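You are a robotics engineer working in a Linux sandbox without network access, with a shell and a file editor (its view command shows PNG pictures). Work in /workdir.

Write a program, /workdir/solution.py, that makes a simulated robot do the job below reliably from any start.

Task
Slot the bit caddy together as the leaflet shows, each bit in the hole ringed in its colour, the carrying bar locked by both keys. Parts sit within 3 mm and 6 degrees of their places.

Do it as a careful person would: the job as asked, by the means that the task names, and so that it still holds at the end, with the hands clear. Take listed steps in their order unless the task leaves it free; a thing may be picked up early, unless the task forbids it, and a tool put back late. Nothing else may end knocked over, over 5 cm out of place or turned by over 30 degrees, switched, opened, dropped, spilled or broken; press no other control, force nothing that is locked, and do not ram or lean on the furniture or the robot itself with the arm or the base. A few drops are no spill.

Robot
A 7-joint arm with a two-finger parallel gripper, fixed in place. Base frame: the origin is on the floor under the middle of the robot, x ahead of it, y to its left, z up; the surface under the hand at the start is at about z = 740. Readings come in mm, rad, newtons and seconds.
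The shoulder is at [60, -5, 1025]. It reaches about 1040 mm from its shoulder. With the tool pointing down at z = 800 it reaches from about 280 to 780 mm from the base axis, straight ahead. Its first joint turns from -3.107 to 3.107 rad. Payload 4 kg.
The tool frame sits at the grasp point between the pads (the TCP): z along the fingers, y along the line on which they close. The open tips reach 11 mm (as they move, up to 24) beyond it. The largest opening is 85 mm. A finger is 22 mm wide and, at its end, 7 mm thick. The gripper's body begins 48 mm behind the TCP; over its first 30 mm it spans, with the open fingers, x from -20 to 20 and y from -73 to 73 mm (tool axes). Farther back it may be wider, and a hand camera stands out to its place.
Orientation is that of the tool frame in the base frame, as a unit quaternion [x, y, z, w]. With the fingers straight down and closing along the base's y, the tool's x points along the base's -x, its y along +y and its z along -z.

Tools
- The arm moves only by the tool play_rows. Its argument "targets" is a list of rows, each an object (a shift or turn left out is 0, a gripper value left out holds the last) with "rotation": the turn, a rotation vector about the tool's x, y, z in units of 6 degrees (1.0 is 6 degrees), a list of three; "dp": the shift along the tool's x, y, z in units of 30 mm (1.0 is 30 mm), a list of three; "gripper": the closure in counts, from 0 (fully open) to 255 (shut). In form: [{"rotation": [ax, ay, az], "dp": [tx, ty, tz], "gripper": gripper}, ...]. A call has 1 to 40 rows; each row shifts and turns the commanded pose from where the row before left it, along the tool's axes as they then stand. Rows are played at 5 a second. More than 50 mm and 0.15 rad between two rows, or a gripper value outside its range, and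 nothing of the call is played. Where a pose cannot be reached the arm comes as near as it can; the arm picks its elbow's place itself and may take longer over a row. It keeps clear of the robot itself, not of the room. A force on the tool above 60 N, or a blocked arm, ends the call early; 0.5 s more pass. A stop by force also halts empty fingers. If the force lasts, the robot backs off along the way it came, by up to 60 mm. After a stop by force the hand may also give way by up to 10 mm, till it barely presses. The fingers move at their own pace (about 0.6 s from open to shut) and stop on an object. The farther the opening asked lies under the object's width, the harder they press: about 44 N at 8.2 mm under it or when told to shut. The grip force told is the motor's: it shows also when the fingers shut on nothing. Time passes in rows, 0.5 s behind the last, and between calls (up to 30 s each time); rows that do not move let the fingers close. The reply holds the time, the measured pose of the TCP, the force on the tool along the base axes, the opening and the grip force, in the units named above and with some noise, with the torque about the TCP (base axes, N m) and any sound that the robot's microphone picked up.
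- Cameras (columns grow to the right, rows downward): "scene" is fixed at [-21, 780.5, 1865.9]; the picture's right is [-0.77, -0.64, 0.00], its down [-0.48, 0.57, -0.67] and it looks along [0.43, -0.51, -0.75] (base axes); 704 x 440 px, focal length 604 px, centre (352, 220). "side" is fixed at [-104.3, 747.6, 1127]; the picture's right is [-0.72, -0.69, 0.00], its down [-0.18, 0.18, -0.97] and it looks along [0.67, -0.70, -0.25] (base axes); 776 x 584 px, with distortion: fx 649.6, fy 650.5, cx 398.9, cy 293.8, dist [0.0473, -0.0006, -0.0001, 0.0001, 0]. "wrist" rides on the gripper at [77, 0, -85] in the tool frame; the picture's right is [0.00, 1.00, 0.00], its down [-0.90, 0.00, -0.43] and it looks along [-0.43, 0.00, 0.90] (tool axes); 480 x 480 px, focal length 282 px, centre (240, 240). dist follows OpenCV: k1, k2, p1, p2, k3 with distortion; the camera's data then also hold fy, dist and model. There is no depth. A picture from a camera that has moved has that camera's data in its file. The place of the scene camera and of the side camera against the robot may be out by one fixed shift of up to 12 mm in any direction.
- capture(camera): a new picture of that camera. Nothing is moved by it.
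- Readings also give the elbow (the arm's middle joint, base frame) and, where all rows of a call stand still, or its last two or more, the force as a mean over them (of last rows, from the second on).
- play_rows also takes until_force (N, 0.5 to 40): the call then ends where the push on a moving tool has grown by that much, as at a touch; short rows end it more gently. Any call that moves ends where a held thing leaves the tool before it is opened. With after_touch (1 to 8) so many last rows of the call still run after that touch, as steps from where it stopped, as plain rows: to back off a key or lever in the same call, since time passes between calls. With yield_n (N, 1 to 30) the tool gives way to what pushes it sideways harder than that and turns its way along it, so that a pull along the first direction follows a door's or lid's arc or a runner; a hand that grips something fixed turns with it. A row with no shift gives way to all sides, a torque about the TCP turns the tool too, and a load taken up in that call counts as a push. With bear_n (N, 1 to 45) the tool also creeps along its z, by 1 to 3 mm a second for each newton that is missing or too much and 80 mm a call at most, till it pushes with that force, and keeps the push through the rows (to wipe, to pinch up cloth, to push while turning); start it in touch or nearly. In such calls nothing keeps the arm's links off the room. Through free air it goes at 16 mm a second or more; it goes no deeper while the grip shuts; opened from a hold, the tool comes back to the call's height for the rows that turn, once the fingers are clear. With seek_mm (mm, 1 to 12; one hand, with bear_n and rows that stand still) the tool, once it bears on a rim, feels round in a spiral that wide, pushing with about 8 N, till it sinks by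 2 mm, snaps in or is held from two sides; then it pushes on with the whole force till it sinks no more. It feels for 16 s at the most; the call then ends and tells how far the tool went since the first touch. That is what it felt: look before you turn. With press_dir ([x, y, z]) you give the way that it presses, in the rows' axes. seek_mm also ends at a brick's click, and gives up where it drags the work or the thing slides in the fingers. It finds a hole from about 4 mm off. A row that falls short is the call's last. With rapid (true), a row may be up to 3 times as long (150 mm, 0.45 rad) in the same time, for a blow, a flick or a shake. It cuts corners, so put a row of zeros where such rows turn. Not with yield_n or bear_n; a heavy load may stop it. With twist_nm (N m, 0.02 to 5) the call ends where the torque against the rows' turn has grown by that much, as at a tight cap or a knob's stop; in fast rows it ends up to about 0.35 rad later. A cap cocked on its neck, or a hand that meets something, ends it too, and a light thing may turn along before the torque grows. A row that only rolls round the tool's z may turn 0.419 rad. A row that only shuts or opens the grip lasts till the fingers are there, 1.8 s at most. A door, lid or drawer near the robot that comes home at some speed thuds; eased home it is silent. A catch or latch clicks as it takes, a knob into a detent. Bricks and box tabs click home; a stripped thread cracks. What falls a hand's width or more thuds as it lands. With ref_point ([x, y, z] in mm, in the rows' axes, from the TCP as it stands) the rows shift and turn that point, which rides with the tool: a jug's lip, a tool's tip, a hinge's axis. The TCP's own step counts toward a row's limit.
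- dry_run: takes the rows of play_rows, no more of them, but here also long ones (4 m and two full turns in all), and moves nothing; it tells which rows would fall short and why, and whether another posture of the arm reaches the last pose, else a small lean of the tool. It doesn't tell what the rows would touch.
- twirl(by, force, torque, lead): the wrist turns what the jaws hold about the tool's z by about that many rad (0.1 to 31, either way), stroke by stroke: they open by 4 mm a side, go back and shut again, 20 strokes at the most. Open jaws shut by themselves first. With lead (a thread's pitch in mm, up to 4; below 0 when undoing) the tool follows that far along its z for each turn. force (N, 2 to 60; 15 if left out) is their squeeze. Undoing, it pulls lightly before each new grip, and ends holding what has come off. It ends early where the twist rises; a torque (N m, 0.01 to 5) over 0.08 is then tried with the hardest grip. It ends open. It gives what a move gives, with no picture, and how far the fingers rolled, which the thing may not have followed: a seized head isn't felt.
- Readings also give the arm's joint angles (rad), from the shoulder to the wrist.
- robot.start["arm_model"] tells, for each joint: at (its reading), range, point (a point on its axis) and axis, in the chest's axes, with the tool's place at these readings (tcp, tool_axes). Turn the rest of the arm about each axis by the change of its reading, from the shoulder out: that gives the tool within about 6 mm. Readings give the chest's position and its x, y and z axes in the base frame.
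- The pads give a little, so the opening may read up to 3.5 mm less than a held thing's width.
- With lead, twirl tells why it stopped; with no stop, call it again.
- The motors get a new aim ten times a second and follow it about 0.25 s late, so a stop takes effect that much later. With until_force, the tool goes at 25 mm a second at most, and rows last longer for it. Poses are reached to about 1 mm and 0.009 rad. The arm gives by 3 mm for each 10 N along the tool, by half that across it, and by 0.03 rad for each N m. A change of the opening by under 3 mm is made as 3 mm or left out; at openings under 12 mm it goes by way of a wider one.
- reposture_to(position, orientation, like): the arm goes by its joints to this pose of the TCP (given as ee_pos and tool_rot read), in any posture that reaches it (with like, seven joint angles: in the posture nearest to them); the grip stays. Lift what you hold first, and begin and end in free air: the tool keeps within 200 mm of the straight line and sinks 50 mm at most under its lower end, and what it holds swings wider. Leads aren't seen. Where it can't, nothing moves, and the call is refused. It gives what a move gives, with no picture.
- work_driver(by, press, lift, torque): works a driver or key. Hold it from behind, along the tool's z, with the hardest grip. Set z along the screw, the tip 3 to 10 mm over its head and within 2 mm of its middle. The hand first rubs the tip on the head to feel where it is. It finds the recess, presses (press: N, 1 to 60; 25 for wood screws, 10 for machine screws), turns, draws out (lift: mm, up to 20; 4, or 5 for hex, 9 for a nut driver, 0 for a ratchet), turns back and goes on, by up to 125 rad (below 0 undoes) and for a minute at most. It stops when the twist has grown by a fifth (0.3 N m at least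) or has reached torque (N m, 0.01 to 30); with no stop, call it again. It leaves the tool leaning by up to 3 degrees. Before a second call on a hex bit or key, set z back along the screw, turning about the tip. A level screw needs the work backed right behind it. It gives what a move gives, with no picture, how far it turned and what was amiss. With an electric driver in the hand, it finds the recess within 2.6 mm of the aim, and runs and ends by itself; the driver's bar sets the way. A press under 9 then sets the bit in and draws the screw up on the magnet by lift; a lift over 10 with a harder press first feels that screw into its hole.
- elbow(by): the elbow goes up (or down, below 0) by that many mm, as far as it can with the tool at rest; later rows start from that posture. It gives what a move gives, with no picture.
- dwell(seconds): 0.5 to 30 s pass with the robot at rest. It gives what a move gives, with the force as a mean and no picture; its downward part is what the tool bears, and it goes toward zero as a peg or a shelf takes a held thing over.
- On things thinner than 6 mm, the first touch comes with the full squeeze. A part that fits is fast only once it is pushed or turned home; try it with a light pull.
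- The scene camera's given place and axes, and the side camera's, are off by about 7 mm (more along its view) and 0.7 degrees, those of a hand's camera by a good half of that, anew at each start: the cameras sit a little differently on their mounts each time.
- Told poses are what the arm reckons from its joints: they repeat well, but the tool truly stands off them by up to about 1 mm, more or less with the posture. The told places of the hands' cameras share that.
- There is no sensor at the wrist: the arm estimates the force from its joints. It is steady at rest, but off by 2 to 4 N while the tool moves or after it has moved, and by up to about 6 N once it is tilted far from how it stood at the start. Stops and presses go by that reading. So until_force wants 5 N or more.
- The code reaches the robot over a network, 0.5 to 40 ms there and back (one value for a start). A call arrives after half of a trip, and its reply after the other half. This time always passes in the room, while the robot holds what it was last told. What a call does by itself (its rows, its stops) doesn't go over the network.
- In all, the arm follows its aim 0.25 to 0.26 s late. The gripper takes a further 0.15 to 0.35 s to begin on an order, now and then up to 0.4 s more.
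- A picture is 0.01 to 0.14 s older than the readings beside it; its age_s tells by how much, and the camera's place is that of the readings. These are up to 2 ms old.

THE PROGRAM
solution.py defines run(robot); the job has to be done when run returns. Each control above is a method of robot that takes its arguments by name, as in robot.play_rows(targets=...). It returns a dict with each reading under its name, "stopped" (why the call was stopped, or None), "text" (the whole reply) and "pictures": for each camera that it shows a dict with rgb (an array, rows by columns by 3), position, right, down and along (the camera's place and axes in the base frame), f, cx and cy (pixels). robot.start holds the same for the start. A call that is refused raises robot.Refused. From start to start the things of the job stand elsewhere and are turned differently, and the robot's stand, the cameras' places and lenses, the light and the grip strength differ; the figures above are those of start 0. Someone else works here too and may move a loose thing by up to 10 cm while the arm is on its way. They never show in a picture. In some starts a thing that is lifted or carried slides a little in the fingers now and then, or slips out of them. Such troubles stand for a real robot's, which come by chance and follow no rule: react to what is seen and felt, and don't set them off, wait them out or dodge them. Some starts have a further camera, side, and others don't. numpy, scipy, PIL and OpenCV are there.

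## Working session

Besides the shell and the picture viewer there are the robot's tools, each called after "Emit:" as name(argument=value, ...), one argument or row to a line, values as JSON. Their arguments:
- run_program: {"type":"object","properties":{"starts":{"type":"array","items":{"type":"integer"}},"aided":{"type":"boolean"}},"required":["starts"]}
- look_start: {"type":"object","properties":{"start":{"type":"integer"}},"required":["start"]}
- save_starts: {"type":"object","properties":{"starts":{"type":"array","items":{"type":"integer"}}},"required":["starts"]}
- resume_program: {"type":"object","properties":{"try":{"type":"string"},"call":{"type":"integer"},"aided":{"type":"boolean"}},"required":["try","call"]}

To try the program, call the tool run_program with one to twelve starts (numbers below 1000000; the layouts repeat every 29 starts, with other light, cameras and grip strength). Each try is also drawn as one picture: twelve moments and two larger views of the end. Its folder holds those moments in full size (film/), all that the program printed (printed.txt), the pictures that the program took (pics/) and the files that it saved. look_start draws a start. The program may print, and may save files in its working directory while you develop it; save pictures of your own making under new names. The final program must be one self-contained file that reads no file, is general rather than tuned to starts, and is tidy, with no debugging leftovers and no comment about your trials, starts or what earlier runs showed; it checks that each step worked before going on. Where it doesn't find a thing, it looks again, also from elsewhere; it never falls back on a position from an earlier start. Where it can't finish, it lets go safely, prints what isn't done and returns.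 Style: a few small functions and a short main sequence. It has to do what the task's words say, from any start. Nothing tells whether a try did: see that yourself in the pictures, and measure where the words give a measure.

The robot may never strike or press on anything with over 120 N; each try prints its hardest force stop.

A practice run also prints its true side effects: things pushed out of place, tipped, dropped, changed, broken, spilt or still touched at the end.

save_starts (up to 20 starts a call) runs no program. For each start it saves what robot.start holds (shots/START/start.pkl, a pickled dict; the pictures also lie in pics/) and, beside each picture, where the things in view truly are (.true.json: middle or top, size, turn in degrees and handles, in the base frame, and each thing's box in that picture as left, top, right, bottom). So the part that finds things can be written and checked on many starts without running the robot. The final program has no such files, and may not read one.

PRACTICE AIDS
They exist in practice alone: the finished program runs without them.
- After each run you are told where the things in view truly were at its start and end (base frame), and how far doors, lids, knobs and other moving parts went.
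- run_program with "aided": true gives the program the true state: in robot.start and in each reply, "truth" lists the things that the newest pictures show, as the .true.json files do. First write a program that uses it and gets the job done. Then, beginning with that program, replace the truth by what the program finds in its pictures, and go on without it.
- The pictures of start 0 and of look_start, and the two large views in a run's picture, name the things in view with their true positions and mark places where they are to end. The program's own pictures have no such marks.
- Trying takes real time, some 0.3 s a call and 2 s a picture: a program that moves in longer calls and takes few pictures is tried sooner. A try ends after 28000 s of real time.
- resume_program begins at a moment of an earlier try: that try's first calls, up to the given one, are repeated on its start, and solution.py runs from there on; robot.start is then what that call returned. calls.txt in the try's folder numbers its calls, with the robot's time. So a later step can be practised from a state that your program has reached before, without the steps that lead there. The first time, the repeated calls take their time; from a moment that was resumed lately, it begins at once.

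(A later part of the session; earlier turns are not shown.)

```bash
cd /workdir; cat src/30_arm.py src/35_plan.py
```

```text
# ---------------------------------------------------------------- the arm

SHOULDER, HAND_LENGTH = np.array([60., -5., 1025.]), 309
UPPER_ARM, FOREARM = 420.8, 314.3
FOLDED, STRETCHED = 277, 727      # the wrist's least and greatest distance from the shoulder
CAMERA = np.array([76.9, 0., -84.6])


class Arm:
    """The robot, moved and read in the plate's frame."""

    def __init__(self, robot):
        self.robot = robot
        self.base = np.eye(4)      # the robot's base
        self.mount = np.eye(4)     # the wrist camera against its told pose
        self.white = None          # the tones of the plate in that camera's pictures
        self.offsets = []          # that pose against the hand's readings, in the base frame
        self.read(robot.start)
        self.aim = self.pose       # the commanded pose

    def read(self, reply):
        hand = pose(reply['ee_pos'], Rotation.from_quat(reply['tool_rot']).as_rotvec(degrees=True))
        self.pose, self.width, self.reply = self.base @ hand, reply['width'], reply

    def rebase(self, origin):
        """From now on, poses count from this origin."""
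        self.base, self.pose, self.aim = (inv(origin) @ T for T in (self.base, self.pose, self.aim))

    def wrist(self, hand):
        """The wrist's place for a pose, from the shoulder."""
        return apply(hand, -HAND_LENGTH * UP) - apply(self.base, SHOULDER)

    def overreach(self, hand):
        """How much too far away a pose is. Where the wrist would bend by over 114 degrees, the elbow has to help."""
        wrist = self.wrist(hand)
        bend = max(np.arccos(np.clip(unit(wrist) @ hand[:3, 2], -1, 1)) - np.radians(114), 0)
        reach = FOREARM * np.cos(bend) + np.sqrt(UPPER_ARM ** 2 - (FOREARM * np.sin(bend)) ** 2)
        return norm(wrist) - min(reach, STRETCHED)

    def drawn_in(self, hand):
        """The pose, shifted towards the robot as far as it takes to reach it."""
        while self.overreach(hand) > 1 and norm(self.wrist(hand)[:2]) > 50:
            hand = moved(hand, -2 * unit(self.wrist(hand) * (1, 1, 0)))
        return hand

    def split(self, hand):
        """A pose as place, lean, heading and the heading's bearing from the shoulder; the last joint
        keeps in range while the heading stays within half a turn of that bearing."""
        lean = swing(-UP, hand[:3, 2])
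        level = pose(turn=-lean) @ hand
        out = hand[:3, 3] - apply(self.base, SHOULDER)
        bearing, heading = np.degrees(np.arctan2([out[1], level[1, 0]], [out[0], level[0, 0]]))
        return np.r_[hand[:3, 3], lean[:2], bearing + (heading - bearing + 180) % 360 - 180, bearing]

    def strain(self, hand):
        """How awkward a pose is for the arm."""
        far, near, (*_, heading, bearing) = self.overreach(hand), FOLDED - norm(self.wrist(hand)), self.split(hand)
        if max(far, near) > 0:
            return np.inf
        return (max(far + 45, 0) / 25) ** 2 + (max(near + 100, 0) / 50) ** 2 + (abs(heading - bearing) / 125) ** 6

    def between(self, start, end, step):
        """Poses on the straight way."""
        a, b = self.split(start)[:6], self.split(end)[:6]
        n = int(np.ceil(max(norm((b - a)[:3]) / step, norm((b - a)[3:]) / min(7, step), 1)))
        return [pose(s[:3], (*s[3:5], 0)) @ hand_at((0, 0, 0), s[5]) for s in np.linspace(a, b, n + 1)[1:]]

    def route(self, goal, height):
        """The corners of a way at some height; the hand hangs plumb on it if it would else fold the arm too far."""
        corners = [moved(T, (height - T[2, 3]) * UP) for T in (self.aim, goal)]
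        if min(norm(self.wrist(T)) for T in self.between(*corners, 15)) < FOLDED:
            corners[1:1] = [hand_at(T[:3, 3], self.split(T)[5]) for T in corners]
        return corners

    def play(self, way, opening=None, **options):
        """Plays one row for each pose; tells whether all were played without a stop."""
        for i in range(0, len(way), 40):
            chain = [self.aim] + way[i:i + 40]
            rows = [{'dp': list(T[:3, 3] / 30), 'rotation': list(turn_of(T) / 6)}
                    for T in (inv(a) @ b for a, b in zip(chain, chain[1:]))]
            if opening is not None:
                rows[0]['gripper'] = int(np.clip(round((85.3 - opening) * 3), 0, 255))
            self.read(self.robot.play_rows(targets=rows, **options))
            self.aim = chain[-1]
            if self.reply['stopped'] or norm((self.pose - self.aim)[:3, 3]) > 8:
                self.aim = self.stop_on(chain)
                return False
        return True

    def stop_on(self, chain):
        """The commanded pose after an early end: on the rows' line, as far as the hand got."""
        stops = []
        for a, b in zip(chain, chain[1:]):
            line, step = (b - a)[:3, 3], inv(a) @ b
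            share = np.clip((self.pose - a)[:3, 3] @ line / (line @ line + 1e-9), 0, 1)
            stops.append(a @ pose(share * step[:3, 3], share * turn_of(step)))
        stop = min(stops, key=lambda T: norm((T - self.pose)[:3, 3]) + norm(turn_of(inv(T) @ self.pose)))
        return stop if norm((stop - self.pose)[:3, 3]) < 4 else self.pose

    def go(self, *goals, step=42, **options):
        """Moves through the goals in straight lines, pausing at each."""
        way = []
        for goal in goals:
            way += self.between(way[-1] if way else self.aim, goal, step) + [goal]
        return self.play([self.drawn_in(T) for T in way], **options)

    def grip(self, opening):
        self.play([self.aim] * 2, opening)

    def unwind(self, place):
        """Goes by the joints to a place high in free air, in the plain posture: hand down, elbow up, no joint wound."""
        place = apply(inv(self.base), place)
        bearing = np.arctan2(*(place - SHOULDER)[1::-1])
        hand = hand_at(place, np.degrees(bearing))
        self.read(self.robot.reposture_to(position=list(place), like=[bearing, .5, 0, 1.2, 0, 1.4, 0],
                                          orientation=list(Rotation.from_matrix(hand[:3, :3]).as_quat())))
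        self.aim = self.base @ hand

    def trim(self):
        """In free air, lets the commanded pose follow a lasting offset of the measured one."""
        error = inv(self.aim) @ self.pose
        self.aim = self.aim @ pose(.3 * error[:3, 3], .3 * turn_of(error))

    def look(self):
        view = View(self.robot.capture(camera='wrist')['pictures']['wrist'], self.pose, self.width, self.white)
        self.offsets.append(view.eye - apply(inv(self.base) @ self.pose, CAMERA))
        view.told = self.base @ moved(view.told, -np.mean(self.offsets, axis=0))
        view.camera = view.told @ self.mount
        return view


def eye_at(place, heading=0, lean=25):
    """The hand's pose that puts its camera at this place; at a lean of 25 it looks straight down."""
    return hand_at(place, heading, lean) @ pose(-CAMERA)


# ---------------------------------------------------------------- planning

HOVER = 45      # how far the open hand stands back from a grip
Plan = namedtuple('Plan', 'cost grip spin seat')


def clearance(things, hands, opening, load=None):
    """The least gap between the things and the hand at these poses, with the points of a load in it."""
    points = hand_shape(round(opening)).skin
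    points = apply(np.array(hands), points if load is None else np.vstack([points, load])).reshape(-1, 3)
    gap, low, high = 99, points.min(0) - 15, points.max(0) + 15
    for thing in things:
        corners = apply(thing.pose, thing.shape.corners)
        least, most = corners.min(0), corners.max(0)
        if (least < high).all() and (most > low).all():
            near = ((points > least - 15) & (points < most + 15)).all(1)
            gap = min(gap, thing.distance(points[near]).min(initial=99))
    return gap


def crowding(arm, things, grip, hand, seat):
    """How awkward it is to come to a pose with the open hand and to leave it with the part, or the reverse."""
    hover, drawn = backed(hand, HOVER), moved(hand, -(seat.depth + 5) * seat.way)
    gap = clearance(things, [hand], grip.width)
    if gap > .8:
        gap = min(gap, clearance(things, [hand, backed(hand, 20), hover, moved(hover, 50 * UP)], grip.opening),
                  clearance(things, [drawn, moved(drawn, 40 * UP)], grip.width))
    strain = max(arm.strain(hand), *(min(arm.strain(T), 10) for T in (hover, drawn)))
    return strain + (6 / gap ** 1.5 if gap > .8 else np.inf)


def tilt_cost(hand):
    return 12 * hand[2, 1] ** 2 + (1 + hand[2, 2]) ** 2 if hand[2, 2] < -.2 else np.inf


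def lying_seats(arm, things, bit, block):
    """Free places on the mat around the block to lay a bit down on, turned so that it is easy to stand up
    from there and cannot roll far towards the bench's edge."""
    radius = bit.shape.radius
    lying = pose((0, 0, radius), (0, 90 - np.degrees((radius - SHANK) / HEAD), 0)) @ pose(-HEAD * UP)
    grip, seats = Grip(backed(hand_at((0, 0, 80), 0, 60), 21), 2 * radius + 24, 2 * radius, 0, SIDEWAYS), []
    for u, v, yaw in product(range(-165, 166, 15), range(-140, 141, 20), range(0, 360, 30)):
        place = block.pose @ at(u, v, 0, yaw) @ lying
        body = apply(place, bit.shape.corners)
        room = min(*(MAT_SIZE - abs(body[:, :2]).max(0)),
                   *(thing.distance(body + 20 * UP * (thing.shape is BENCH)).min() for thing in things))
        if room > 12:
            risk = max(-60 - place[0, 3], 0) / 40
            seats.append(Seat(place, -UP, 0, 5 + 5 * bit.laid + 60 / room + risk + arm.strain(place @ grip.hand)))
    seats = [seat._replace(cost=seat.cost + crowding(arm, things, grip, seat.pose @ grip.hand, seat))
             for seat in sorted(seats, key=lambda seat: seat.cost)[:150]]
    return sorted(seats, key=lambda seat: seat.cost)[:16]


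def rack_seats(arm, things, part, grips):
    """The seats of a fallen part in the racks that have room for it: upright or, as a step towards that, on end."""
    seats, stood = [], copy(part)
    for rack in things:
        if rack.shape is part.rack.shape:
            seats.append(Seat(rack.pose, -UP, 15))
            for turn in (90, -90) if part.shape not in (GABLE, KEY) else ():
                stood.pose = rack.pose @ pose(part.shape.corners[:, 0].max() * UP, (0, turn, 0)) @ pose(-part.shape.middle)
                seats.append(Seat(stood.pose, -UP, 15, 3 + best_plan(arm, things, stood, grips, [Seat(rack.pose, -UP, 15)]).cost))
    solids = [thing for thing in things if thing.name not in ('rack', 'bench')]
    return [seat for seat in seats if min(thing.distance(apply(seat.pose, part.shape.skin)).min() for thing in solids) > 5]


def blindness(things, hand, seat):
    """The cost of a hand's pose from which its camera cannot look down on a part that goes into its seat."""
    marks = seat.pose[:3, 3] - np.outer((seat.depth + 1, seat.depth + 15), seat.way)
    eye = apply(hand, CAMERA) - (seat.depth + seat.lead) * seat.way
    hidden = np.any([thing.hides(marks, eye, 1) for thing in things if thing.shape is not BENCH], axis=0)
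    return 2 * hidden.mean() + 16 * max(.85 - unit(eye - marks[0])[2], 0)


def best_plan(arm, things, part, grips, seats):
    """The easiest way to take a part to one of the seats."""
    order, queue = count(), []

    def offer(cost, *stage):
        if cost < 50:
            heappush(queue, (cost, next(order), stage))

    @lru_cache(None)
    def best_seat(i):
        best = (np.inf, None)
        for seat, spin in product(seats, part.spins):
            seat = seat._replace(pose=seat.pose @ at(yaw=spin))
            hand = seat.pose @ grips[i].hand
            cost = seat.cost + tilt_cost(hand)
            if cost + arm.strain(hand) < best[0] and seat.way @ hand[:3, 2] > 0:
                cost += crowding(arm, things, grips[i], hand, seat)
                if cost < best[0] and part.name in BITS and seat.depth:
                    cost += blindness(things, hand, seat)
                best = min(best, (cost, seat), key=lambda b: b[0])
        return best

    for (i, grip), spin in product(enumerate(grips), part.spins):
        hand = part.pose @ at(yaw=spin) @ grip.hand
        if hand[2, 2] < -.6:
            cost = grip.cost + tilt_cost(hand) + 3 * part.failures[grip.hand.tobytes()]
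            offer(cost + arm.strain(hand), i, spin, cost, hand)
    while queue:
        total, _, (i, spin, cost, hand) = heappop(queue)
        if hand is not None:
            offer(cost + crowding(arm, things, grips[i], hand, Seat(part.pose)), i, spin, cost, None)
        elif cost is not None:
            offer(total + best_seat(i)[0], i, spin, None, None)
        else:
            return Plan(total, grips[i], spin, best_seat(i)[1])
    return Plan(np.inf, None, None, None)
```

```bash
cd /workdir; cat src/40_job.py
```

```text
# ---------------------------------------------------------------- the workplace

LOOKOUTS = [(u, v, 300) for i, v in enumerate(range(450, -501, -190)) for u in (-90, 100)[::(-1) ** i]]


def around(place):
    """Four lookouts over a place."""
    return rectangle(50, 60, 270, (np.clip(place[0], -60, 110), place[1]))


class Workplace:
    """What is known of the things on the bench, and the moves and looks that find it out."""

    def __init__(self, robot):
        self.arm, self.parts = Arm(robot), kit_parts()
        self.gables, self.bits, (self.bar, *self.keys) = self.parts[:2], self.parts[8:16], self.parts[16:]
        self.bench, self.plate = Thing('bench', BENCH, at()), Thing('plate', PLATE, at())
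        self.block = Thing('block', BLOCK)
        self.woods = [part for part in self.parts if part not in self.bits]
        self.fixtures = [self.bench, self.plate, self.block] + [part.rack for part in self.woods]
        self.held = self.grip = self.origin = None
        self.gripped = self.in_hand = None      # the held part's pose in the hand: as it was taken, and now

    def things(self, but=None):
        return [thing for thing in self.fixtures + self.parts if thing.pose is not None and thing is not but]

    def host_of(self, seat):
        return min(self.fixtures[1:], key=lambda thing: thing.distance(seat.pose[:3, 3]))

    def free_holes(self, bit):
        feet = [other.pose[:3, 3] for other in self.bits if other is not bit and not other.lost]
        return [hole for hole in apply(self.block.pose, BLOCK_HOLES) if all(norm(hole - foot) > 10 for foot in feet)]

    def look(self):
        if self.held:
            self.held.pose = self.arm.pose @ self.in_hand
        return self.arm.look()

    def clear_route(self, goal, opening):
        """The lowest way to a pose that clears everything, even if the load slides down."""
        arm, things = self.arm, self.things(self.held)
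        load = self.held and np.vstack([apply(self.in_hand, self.held.shape.skin) - drop * T[2, :3]
                                        for drop, T in ((0, goal), (25, goal), (25, arm.aim))])
        for height in np.arange(max(arm.aim[2, 3], goal[2, 3]), 400, 15):
            route = arm.route(goal, height)
            way = route[:1] + [T for a, b in zip(route, route[1:]) for T in arm.between(a, b, 15)]
            if all(clearance(things, [arm.drawn_in(T)], width, load) > 10
                   for T in way for width in {arm.width, opening}):
                break
        return route

    def travel(self, goal, opening=None):
        """Moves to a pose over the things; if a joint comes to its end, starts afresh from the plain posture."""
        arm = self.arm
        for _ in range(2):
            route = self.clear_route(goal, arm.width if opening is None else opening)
            if opening is not None and abs(opening - arm.width) > 15:
                arm.go(route[0])
                arm.grip(opening)
            if arm.go(*route, goal, step=30 if self.held else 42, opening=opening):
                return arm.trim()
            if arm.reply['stopped']:
                break
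            self.unwind()
        raise Trouble('the arm was stopped on its way')

    def unwind(self):
        arm = self.arm
        arm.go(arm.route(arm.aim, max(arm.aim[2, 3], 250))[0])
        arm.unwind(np.array([-50, np.clip(arm.aim[1, 3], -300, 300), 330]))

    def find_plate(self):
        """Finds the plate in the scene's picture, then from above it, and makes it the origin."""
        arm = self.arm
        arm.unwind(arm.aim[:3, 3])
        for side in (1, -1, 1, -1):
            for camera in ('scene', 'wrist'):
                score, place = spot_plate(arm.robot.capture(camera=camera)['pictures'][camera], 740 - TABLE)
                log('plate', camera, score, vec(place))
                if score < .6:
                    break
                arm.rebase(arm.base @ place)
                arm.go(eye_at((0, 0, 320), 0, 15), opening=85)
            else:
                if self.calibrate(side):
                    return
            arm.go(arm.base @ hand_at((400, 250 * side, 1050)), opening=85)
        raise Trouble('the base plate is not to be seen')

    def calibrate(self, side):
        """Measures the plate exactly, by sight and touch, and with it how the camera sits on the hand."""
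        arm, views = self.arm, []
        for eye in (eye_at((0, -90, 250), -90, 0), eye_at((0, -60, 270)), eye_at((0, 60, 270)),
                    eye_at((0, 90, 250), 90, 0), eye_at((60, 0, 170), 0, 0)):
            arm.go(eye)
            views.append(arm.look())

        def put(x):
            arm.mount = pose(x[:3], x[3:6])
            self.plate.pose = at(x[6], x[7], top, x[8])
            for view, slack in zip(views, x[9:].reshape(-1, 6)):
                view.camera = view.told @ arm.mount @ pose(slack[:3], slack[3:])

        def matches():
            spread = [6] * 3 + [.6] * 3 + [10, 10, 3] + ([.3] * 3 + [.04] * 3) * len(views)
            support = adjust(views, self.plate, [], put, spread, (16, 10, 6, 3, 2, 2))
            log('calibration', support, top, vec(arm.mount), vec(self.plate.pose), np.mean(arm.offsets, 0))
            return support > .8

        top = 0
        if not matches():
            return False
        above = self.plate.pose @ hand_at((-55 * side, 0, 45))
        arm.go(above)
        arm.grip(0)
        arm.go(moved(above, -35 * UP), step=2, until_force=7)
        top = arm.pose[2, 3] - reach_of_tips(0)
        arm.go(moved(above, 20 * UP))
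        if abs(top) > 6 or not matches():
            return False
        mat = views[1].pixels(apply(self.plate.pose, box((-110, -100, 100, 110), range(-100, 101, 10), (MAT,))))
        arm.white = tones_of(np.median(views[1].colours(mat), axis=0) / BACKDROPS['mat'])
        arm.rebase(self.plate.pose)
        self.plate.pose = at()
        return True

    def survey(self, lookouts):
        views = []
        for place in lookouts:
            self.travel(eye_at(place), 85)
            views.append(self.look())
        return views

    def spot(self, thing, views, lenience=0):
        """Puts a thing where some pictures most likely show it, and tells whether that is sure."""
        if thing in self.bits:
            space = np.mgrid[-184:300:4, -640:500:4, TABLE + 6:86:4].astype('f4').reshape(3, -1).T
            holes = self.free_holes(thing) + [thing.seats[0].pose[:3, 3]]
            support = spot_bit(views, thing, self.things(thing), space, holes)
            for hole in holes:
                if support and norm(thing.middle - hole - thing.shape.middle) < 5 and thing.pose[2, 2] > .97:
                    thing.pose = pose(hole)
            enough = .55
        else:
            fallen = thing in self.woods and thing.rack.pose is not None
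            support, enough = spot_wood(views, thing, self.things(thing), fallen), .72 if fallen else .6
            if thing is self.bar and support and thing.pose[2, 2] < 0:
                thing.pose = thing.pose @ pose(18 * UP, (180, 0, 0))
        thing.lost = support + lenience < enough
        log('  spot', thing.name, round(support, 2), thing.pose is not None and (vec(thing.pose)[:3], thing.pose[:3, 2].round(2), vec(thing.pose)[5]))
        return not thing.lost

    def take_stock(self):
        """Finds the block and the parts, the biggest first."""
        views = self.survey(LOOKOUTS)
        if not self.spot(self.block, views):
            self.find(self.block)
        for part in sorted(self.parts, key=lambda part: (part in self.bits, -np.ptp(part.shape.corners[:, 0]))):
            self.spot(part, views)
        for part in self.parts:
            if part.lost:
                self.find(part)
        for part in self.woods:
            part.rack.pose = part.pose

    def find(self, thing):
        """Looks again for a thing, by turns around its likeliest place and everywhere from new lookouts."""
        for i, shift in enumerate((None, (30, 60, -30), None, (-30, -60, -30), None)):
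            if shift or thing.pose is not None:
                lookouts = np.add(LOOKOUTS, shift) if shift else around(thing.middle)
                if self.spot(thing, self.survey(lookouts), .035 * i):
                    return
        raise Trouble(f'the {thing.name} is not to be seen')

    def measure(self, part, views, scale):
        """Refines a part's pose from close pictures, of which the last must show it clearly."""
        others = self.things(part)
        racked = part in self.woods and norm((part.pose - part.rack.pose)[:3, 3]) < 5 and part.stands
        doubt = part.doubt if racked else np.maximum(part.doubt, (1, 1, 1, 1, 1, 0))
        support = fit(views, part, others, scale * doubt)
        last = fit(views[-1:], Thing(part.name, part.shape, part.pose), others, .4 * doubt)
        log('  measured', part.name, round(support, 2), round(last, 2), vec(part.pose)[:3], part.pose[:3, 2].round(2))
        if support < (.45 if part in self.bits else .55) or last < .35:
            raise Trouble(f'the {part.name} is not where it was')

    def inspect(self, part, hand):
        """Measures a part from three sides of the hand's pose for it; returns the pictures."""
        views = []
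        for shift in ((0, 40, 0), (-60, 0, 0), (0, -40, 0)):
            for back in range(HOVER + 30, 200, 20):
                goal = backed(hand, back) @ pose(shift)
                if clearance(self.things(), [goal], 85) > 12:
                    break
            self.travel(goal, 85)
            views.append(self.look())
        if part in self.bits and not part.stands:
            near = apply(part.pose, CROWN * UP) + np.mgrid[-18:19:3, -18:19:3, -18:19:3].reshape(3, -1).T
            log('  respot', spot_bit(views, part, self.things(part), near))
            self.measure(part, views, .7)
        else:
            self.measure(part, views, 2)
        return views

    def sits(self, part, seat, views):
        """Looks for a part in its seat and on the way into it; tells whether it is in."""
        guesses = [(1 - out / 150, moved(seat.pose, -out * seat.way)) for out in range(0, 21, 5)]
        spread = (5 if part is self.bar else 1, 1, 1.5, .5, .5, .3)
        support = best_fit(part, guesses, lambda: fit(views, part, self.things(), spread), .85)
        log('  sits', round(support, 2), vec(inv(seat.pose) @ part.pose))
        miss, part.lost = apply(seat.pose, part.shape.middle) - part.middle, support < .65
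        if part is self.bar:
            return not part.lost and norm(miss[::2]) < 4.5 and abs(miss[1]) < 20
        return not part.lost and norm(miss) < 4.5 and miss @ seat.way < 2.3


# ---------------------------------------------------------------- the job

class Job(Workplace):
    """Taking parts and putting them in."""

    def plan(self, part, grips, seats):
        arm, things = self.arm, self.things(part)
        plan = best_plan(arm, things, part, grips, seats)
        if part in self.bits and not part.stands and plan.cost > 9:
            lying = best_plan(arm, things, part, grips, lying_seats(arm, things, part, self.block))
            plan = min(plan, lying, key=lambda plan: plan.cost)
        if not plan.grip:
            raise Trouble(f'there is no room to take the {part.name}')
        log('  plan', round(plan.cost, 1), 'w', plan.grip.width, vec(plan.grip.hand)[:3], plan.grip.hand[:3, 2].round(2), 'src', arm.split(part.pose @ at(yaw=plan.spin) @ plan.grip.hand).round(), 'dst', arm.split(plan.seat.pose @ plan.grip.hand).round(), plan.seat.depth)
        self.grip = plan.grip
        return plan

    def pick(self, part, grips, seats, lift=32):
        """Looks at a part closely and takes it; returns the seat that it is to go to."""
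        arm, plan = self.arm, self.plan(part, grips, seats)
        views = self.inspect(part, part.pose @ at(yaw=plan.spin) @ plan.grip.hand)
        plan = self.plan(part, grips, seats)
        part.pose, grip = part.pose @ at(yaw=plan.spin), plan.grip
        self.travel(backed(part.pose @ grip.hand, HOVER), grip.opening)
        self.measure(part, views + [self.look()], .7)
        hand = (upright(part.pose) if part.stands and lift else part.pose) @ grip.hand
        if not arm.go(backed(hand, 35), hand, step=5, until_force=8):
            raise Trouble(f'the fingers met something at the {part.name}')
        arm.grip(0)
        if not grip.width - 4.5 < arm.width < grip.width + 1.5:
            raise Trouble(f'the fingers missed the {part.name}')
        miss = inv(arm.pose) @ part.pose @ grip.hand
        self.gripped = self.in_hand = pose(miss[:3, 3] * (1, 0, 1), turn_of(miss) * (0, 1, 0)) @ inv(grip.hand)
        self.held = part
        self.origin = Seat(part.pose, -UP, (24 if part in self.bits else 15) * (part.stands and part is not self.bar))
        arm.go(moved(arm.aim, lift * UP), step=8)
        self.check_hold()
        return plan.seat

    def check_hold(self):
        """Makes sure that a part that has just been lifted is still well between the fingers."""
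        if self.origin.depth and self.held.failures.total() < 3:
            self.check_grip(self.look(), 32)
        if self.arm.width < self.grip.width - 5 or self.slid(-UP) > 10:
            raise Trouble(f'the {self.held.name} slipped')
        self.in_hand = self.gripped

    def slid(self, way):
        """How far the held part seems to have slid that way in the fingers."""
        shift = self.arm.pose @ (self.in_hand - self.gripped) @ np.r_[self.held.shape.middle, 1]
        return max(shift[:3] @ way, 0)

    def check_grip(self, view, most=12, rim=None):
        """Measures how the held part has turned in the fingers or slid, up to so far or down to a rim's height."""
        part, start, hand, play, things = self.held, self.held.pose, self.arm.pose, self.grip.play, self.things()
        frame = at(*apply(hand, 15 * UP), np.degrees(np.arctan2(-hand[0, 1], hand[1, 1])))
        falls = [unit(UP + share * start[:3, :3] @ self.origin.pose[2, :3])
                 for share in ((0, 1, 99) if play is SIDEWAYS else (0,))]
        guesses = [(1, start)] + [(.9, moved(start, -drop * fall)) for drop in range(4, most + 1, 4) for fall in falls]
        if rim is not None:
            guesses = [(1.1, moved(start, (rim - start[2, 3]) * UP)), (1, start)]

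        def refine():
            spread = np.multiply(play, (1, 1, 1 if rim is None else .1, 1, 1, 1))
            support = fit([view], part, things, spread, frame, painted=play is SIDEWAYS)
            return np.sqrt(support * likeness([view], part, things, part.pose[None], 1.2)[0])

        support = best_fit(part, guesses, refine, .75)
        log('  in hand', round(support, 2), vec(inv(frame) @ part.pose @ inv(start) @ frame), rim is not None)
        if support > .5:
            if play is FIRM:
                _, aside, rise = (inv(frame) @ part.pose @ inv(start) @ frame)[:3, 3]
                part.pose = moved(start, frame[:3, :3] @ (0, aside, rise * (abs(rise) > 3.5)))
            self.in_hand = inv(hand) @ part.pose

    def sight(self, place, host, depth=0):
        """Measures the held part and the host of its seat in one picture; returns the goal, which has this place
        in the host, as seen from here. Given the seat's depth, the part may rest on its rim."""
        if self.arm.width < self.grip.width - 5:
            raise Trouble(f'the {self.held.name} slipped out')
        view, seen, goal = self.look(), Thing(host.name, host.shape, host.pose), host.pose @ place
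        slides = host is self.bar
        support = fit([view], seen, self.things(host), (.7, 4 if slides else .7, .5, 0, 0, .15), pose(goal[:3, 3]))
        log('  host', round(support, 2), (seen.pose @ place - goal)[:3, 3].round(2))
        if support > .6:
            goal = seen.pose @ place
            if slides:
                host.pose = seen.pose
        self.check_grip(view, rim=goal[2, 3] + depth if depth else None)
        return goal

    def aim_at(self, goal, tip, way, misses):
        """The likeliest pose of a seat that is seen at the goal, after the held part's tip has missed its opening
        from some poses of the hand (pose, how surely). A part that lies in a gable already is swung about that."""
        sway, centre = unit(np.cross(self.arm.pose[:3, 1], way)), apply(goal, tip)
        grid = np.array(list(product(np.arange(-6, 6.1, .2), np.arange(-4, 4.1, .2))))
        offsets = grid @ [sway, np.cross(way, sway)]
        belief = 1 / (1 + (norm(grid / (.6 + self.grip.play[4] / 5, .65), axis=1)) ** 2) ** 2
        for hand, surety in misses:
            distance = norm(np.cross(centre + offsets - apply(hand @ self.in_hand, tip), way), axis=1)
            belief *= 1 - surety * np.exp(-(distance / .65) ** 4)
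        offset, hinge = offsets[belief.argmax()], np.inf if self.origin.way[2] else 224
        return pose(centre + offset, np.degrees(np.cross(way, offset)) / hinge) @ moved(goal, -centre)

    def enter(self, seat, host):
        """Feels the held part into the opening of its seat, peck by peck; returns the seat's pose as it was found."""
        arm, way, depth = self.arm, seat.way, seat.depth
        forward, place = way @ seat.pose[:3, :3], inv(host.pose) @ seat.pose
        tip = forward * (self.held.shape.corners @ forward).max()
        gently = self.grip.play in (SIDEWAYS, BALANCED) or host is self.bar
        seen, misses = self.sight(place, host), []

        def way_left():
            return (apply(seen, tip) - apply(arm.pose @ self.in_hand, tip)) @ way

        for peck in range(24 if gently else 12):
            trial = self.aim_at(seen, tip, way, [(host.pose @ hand, surety) for hand, surety in misses])
            hand = trial @ inv(self.in_hand)
            if hand[:3, 2] @ (seat.pose @ self.grip.hand)[:3, 2] < .94 or hand[2, 2] > 0:
                raise Trouble(f'the {self.held.name} has turned in the fingers')
            arm.go(moved(hand, -way * max(way_left() + 3 * (peck > 0), depth + 3)), step=10)
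            arm.trim()
            arm.go(moved(hand, (10 + self.slid(way) - depth) * way),
                   step=1.2 if gently else 2, until_force=7 if gently else 12)
            early = way_left() + self.slid(way) - depth
            if early < -6:
                log('  pecks', peck + 1)
                return trial
            if early > 12 and peck:
                self.in_hand = inv(arm.pose) @ moved(arm.pose @ self.in_hand, (way_left() - depth) * way)
                raise Trouble(f'the {self.held.name} has slid in the fingers')
            misses.append((inv(host.pose) @ hand, .3))
            if peck in (0, 4, 11, 18) or host is self.bar:
                seen = self.sight(place, host, depth * -way[2])
            misses.append((inv(host.pose) @ arm.pose, .9))
        raise Trouble(f'the {self.held.name} does not go in')

    def slide_to(self, goal, force, step):
        """Moves the held part to a pose, unless something pushes back twice."""
        for _ in range(2):
            if self.arm.go(goal @ inv(self.in_hand), step=step, until_force=force):
                break

    def approach(self, seat):
        """Brings the held part before a seat, farther from it if it touches there; returns the hand's pose."""
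        hover = moved(seat.pose @ inv(self.in_hand), -(seat.depth + seat.lead) * seat.way)
        if self.origin.way[2]:
            self.travel(moved(seat.swerve @ hover, 15 * UP))
        if not self.arm.go(seat.swerve @ hover, hover, step=4, until_force=15):
            hover = moved(hover, -14 * seat.way)
            self.arm.go(seat.swerve @ hover, hover, step=4, until_force=15)
        return hover

    def insert(self, seat, host):
        """Brings the held part to a seat and pushes it home."""
        arm, way, hover = self.arm, seat.way, self.approach(seat)
        try:
            goal = self.enter(seat, host) if seat.depth else self.sight(inv(host.pose) @ seat.pose, host)
        except Trouble:
            arm.go(moved(arm.aim, (hover - arm.aim)[:3, 3] @ way * way), hover, step=8)
            raise
        if not way[2]:
            self.slide_to(goal, 10, 5)
        elif seat.depth:
            arm.go(moved(goal @ inv(self.in_hand), (4 + self.slid(way)) * way), step=3, until_force=12)
        else:
            self.slide_to(moved(goal, 1.5 * way), 8, 2)
        log('  left', round((goal - arm.pose @ self.in_hand)[:3, 3] @ way, 1))

    def let_go(self):
        arm = self.arm
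        self.held.pose, self.held = arm.pose @ self.in_hand, None
        arm.grip(self.grip.opening)
        arm.go(backed(arm.aim, HOVER), step=15)

    def pat(self, part, seat):
        """Pushes a part that has been let go the rest of its way down with the shut fingertips."""
        hand = seat.pose @ self.grip.hand
        gap = apply(seat.pose, part.shape.corners)[:, 2].max() - apply(hand, hand_shape(0).corners)[:, 2].min()
        self.travel(moved(hand, (gap + 30) * UP), 0)
        self.arm.go(moved(hand, (gap - 3) * UP), step=3, until_force=15)
        self.arm.go(moved(hand, (gap + 30) * UP), step=10)

    def put_back(self, part):
        """Returns the held part to where it was taken from, and lowers it till it rests."""
        arm, self.gripped = self.arm, self.in_hand
        if norm((arm.pose @ self.in_hand - self.origin.pose)[:3, 3]) > self.origin.depth:
            with suppress(Trouble):
                self.insert(self.origin, self.host_of(self.origin))
        if self.origin.way[2] and arm.width > self.grip.width - 5:
            arm.go(moved(arm.aim, -70 * UP), step=3, until_force=7)
        self.let_go()
        part.lost = not self.sits(part, self.origin, [self.look()])

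    def recover(self, part):
        """Gets the hand empty and clear after a mishap."""
        arm = self.arm
        if self.held and arm.width > self.grip.width - 5:
            self.put_back(part)
        else:
            if self.held:
                part.pose = arm.pose @ self.in_hand
            self.held, part.lost = None, True
            arm.grip(arm.width + 8)
            arm.go(backed(arm.aim, HOVER), step=15)
        part.failures[self.grip and self.grip.hand.tobytes()] += 1

    def confirm(self, part, seat):
        """Lets go and checks that the part sits in the caddy, patting it down if it does not."""
        self.let_go()
        part.home = seat.way[2] and self.sits(part, seat, [self.look()])
        if not part.home:
            if seat.way[2]:
                self.pat(part, seat)
            part.home = self.sits(part, seat, self.survey(around(seat.pose[:3, 3])))
        if not part.home:
            print(f'The {part.name} does not sit yet.')
        else:
            part.pose = moved(seat.pose, (part.pose - seat.pose)[:3, 3] * (1, 1, 0) * (part is self.bar))

    def stand_up(self, part):
        """Stands a lying part in its rack or a free hole of the block, or else puts it where that will be easier."""
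        if part in self.bits:
            loose = [bit.middle for bit in self.bits if bit is not part and not bit.lost and not bit.stands]
            grips = side_grips(part) + part.grips
            seats = [Seat(pose(hole), -UP, 24, sum(max(100 - norm(hole - place), 0) for place in loose) / 25)
                     for hole in self.free_holes(part)]
        else:
            grips = fallen_grips(part)
            seats = rack_seats(self.arm, self.things(part), part, grips)
        seat = self.pick(part, grips, seats)
        self.insert(seat, self.host_of(seat))
        self.let_go()
        part.laid += not seat.depth
        part.lost = not self.sits(part, seat, [self.look()])

    def slot(self, part):
        """Takes a board or a standing bit to its place in the caddy."""
        seat = self.pick(part, part.grips, part.seats)
        self.insert(seat, self.plate)
        self.confirm(part, seat)

    def thread(self, bar):
        """Pushes the bar through one gable till it balances there or, taken between the gables, through the other."""
        if abs(bar.middle[2] - WINDOW - 9) > 12:
            seat = self.pick(bar, bar.grips, bar.seats)
            self.insert(seat, self.gables[int(seat.way[1] < 0)])
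            return self.let_go()
        way = np.array([0, -np.sign(bar.middle[1]), 0])
        seat = self.pick(bar, bar_grips(80), [Seat(at(0, 0, WINDOW, 90), way, 37.5)], lift=0)
        self.origin = Seat(moved(seat.pose, (0, bar.middle[1], 0)), way, 0)
        self.slide_to(self.origin.pose, 10, 2)
        self.insert(seat, self.gables[int(way[1] > 0)])
        self.confirm(bar, seat)

    def lock(self, key):
        """Puts a key through the bar; the first, at the end that stands out more, draws the bar to the middle."""
        arm, bar, first = self.arm, self.bar, self.keys[0]
        if key is not first:
            bar.pose = moved(bar.pose, (0, -bar.middle[1], 0))
        goal = key_seat(np.copysign(1, bar.middle[1] if key is first else -first.middle[1]))
        seat = self.pick(key, key.grips, [goal._replace(pose=moved(goal.pose, bar.middle * (1, 1, 0)))])
        self.insert(seat, bar)
        excess = (arm.pose @ self.in_hand - goal.pose)[1, 3]
        if key is first and excess * np.sign(goal.pose[1, 3]) > 0:
            arm.go(moved(arm.pose, 2 * UP))
            arm.go(moved(arm.aim, (0, -excess - .7 * np.sign(excess), 0)), step=1, until_force=10)
        bar.pose = moved(bar.pose, (0, -bar.middle[1], 0))
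        self.confirm(key, seat._replace(pose=moved(seat.pose, (0, (goal.pose - seat.pose)[1, 3], 0))))

    def advance(self, part):
        """One try at a part's next move."""
        log('=====', part.name)
        move = self.lock if part in self.keys else self.slot
        move = self.thread if part is self.bar else move if part.stands else self.stand_up
        try:
            if self.arm.reply['joint angles'][5] < .2:
                self.unwind()
            move(part)
        except (Trouble, self.arm.robot.Refused) as trouble:
            print(f'Trying again: {trouble}.')
            log('TROUBLE', trouble)
            self.recover(part)

    def persist(self, part, done, tries):
        """Works on a part until done(part) holds; tells whether it does."""
        for left in range(tries, -1, -1):
            if part.lost:
                self.find(part)
            if done(part) or not left:
                return done(part)
            self.advance(part)

    def stand_up_bits(self):
        """Stands the loose bits in the block, the uppermost first, before the caddy is in the way."""
        for _ in range(2):
            for bit in sorted(self.bits, key=lambda bit: np.inf if bit.lost else -bit.middle[2]):
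                self.persist(bit, lambda bit: bit.stands, 3)

    def assemble(self, part):
        if not self.persist(part, lambda part: part.home, 9):
            raise Trouble(f'the {part.name} could not be put in')


def run(robot):
    job = Job(robot)
    try:
        job.find_plate()
        job.take_stock()
        job.stand_up_bits()
        for part in job.parts:
            job.assemble(part)
        print('The caddy is complete.')
    except (Trouble, robot.Refused) as trouble:
        print(f'Stopped: {trouble}. Not in place:', ', '.join(part.name for part in job.parts if not part.home))
    job.arm.go(moved(job.arm.aim, 60 * UP))
```

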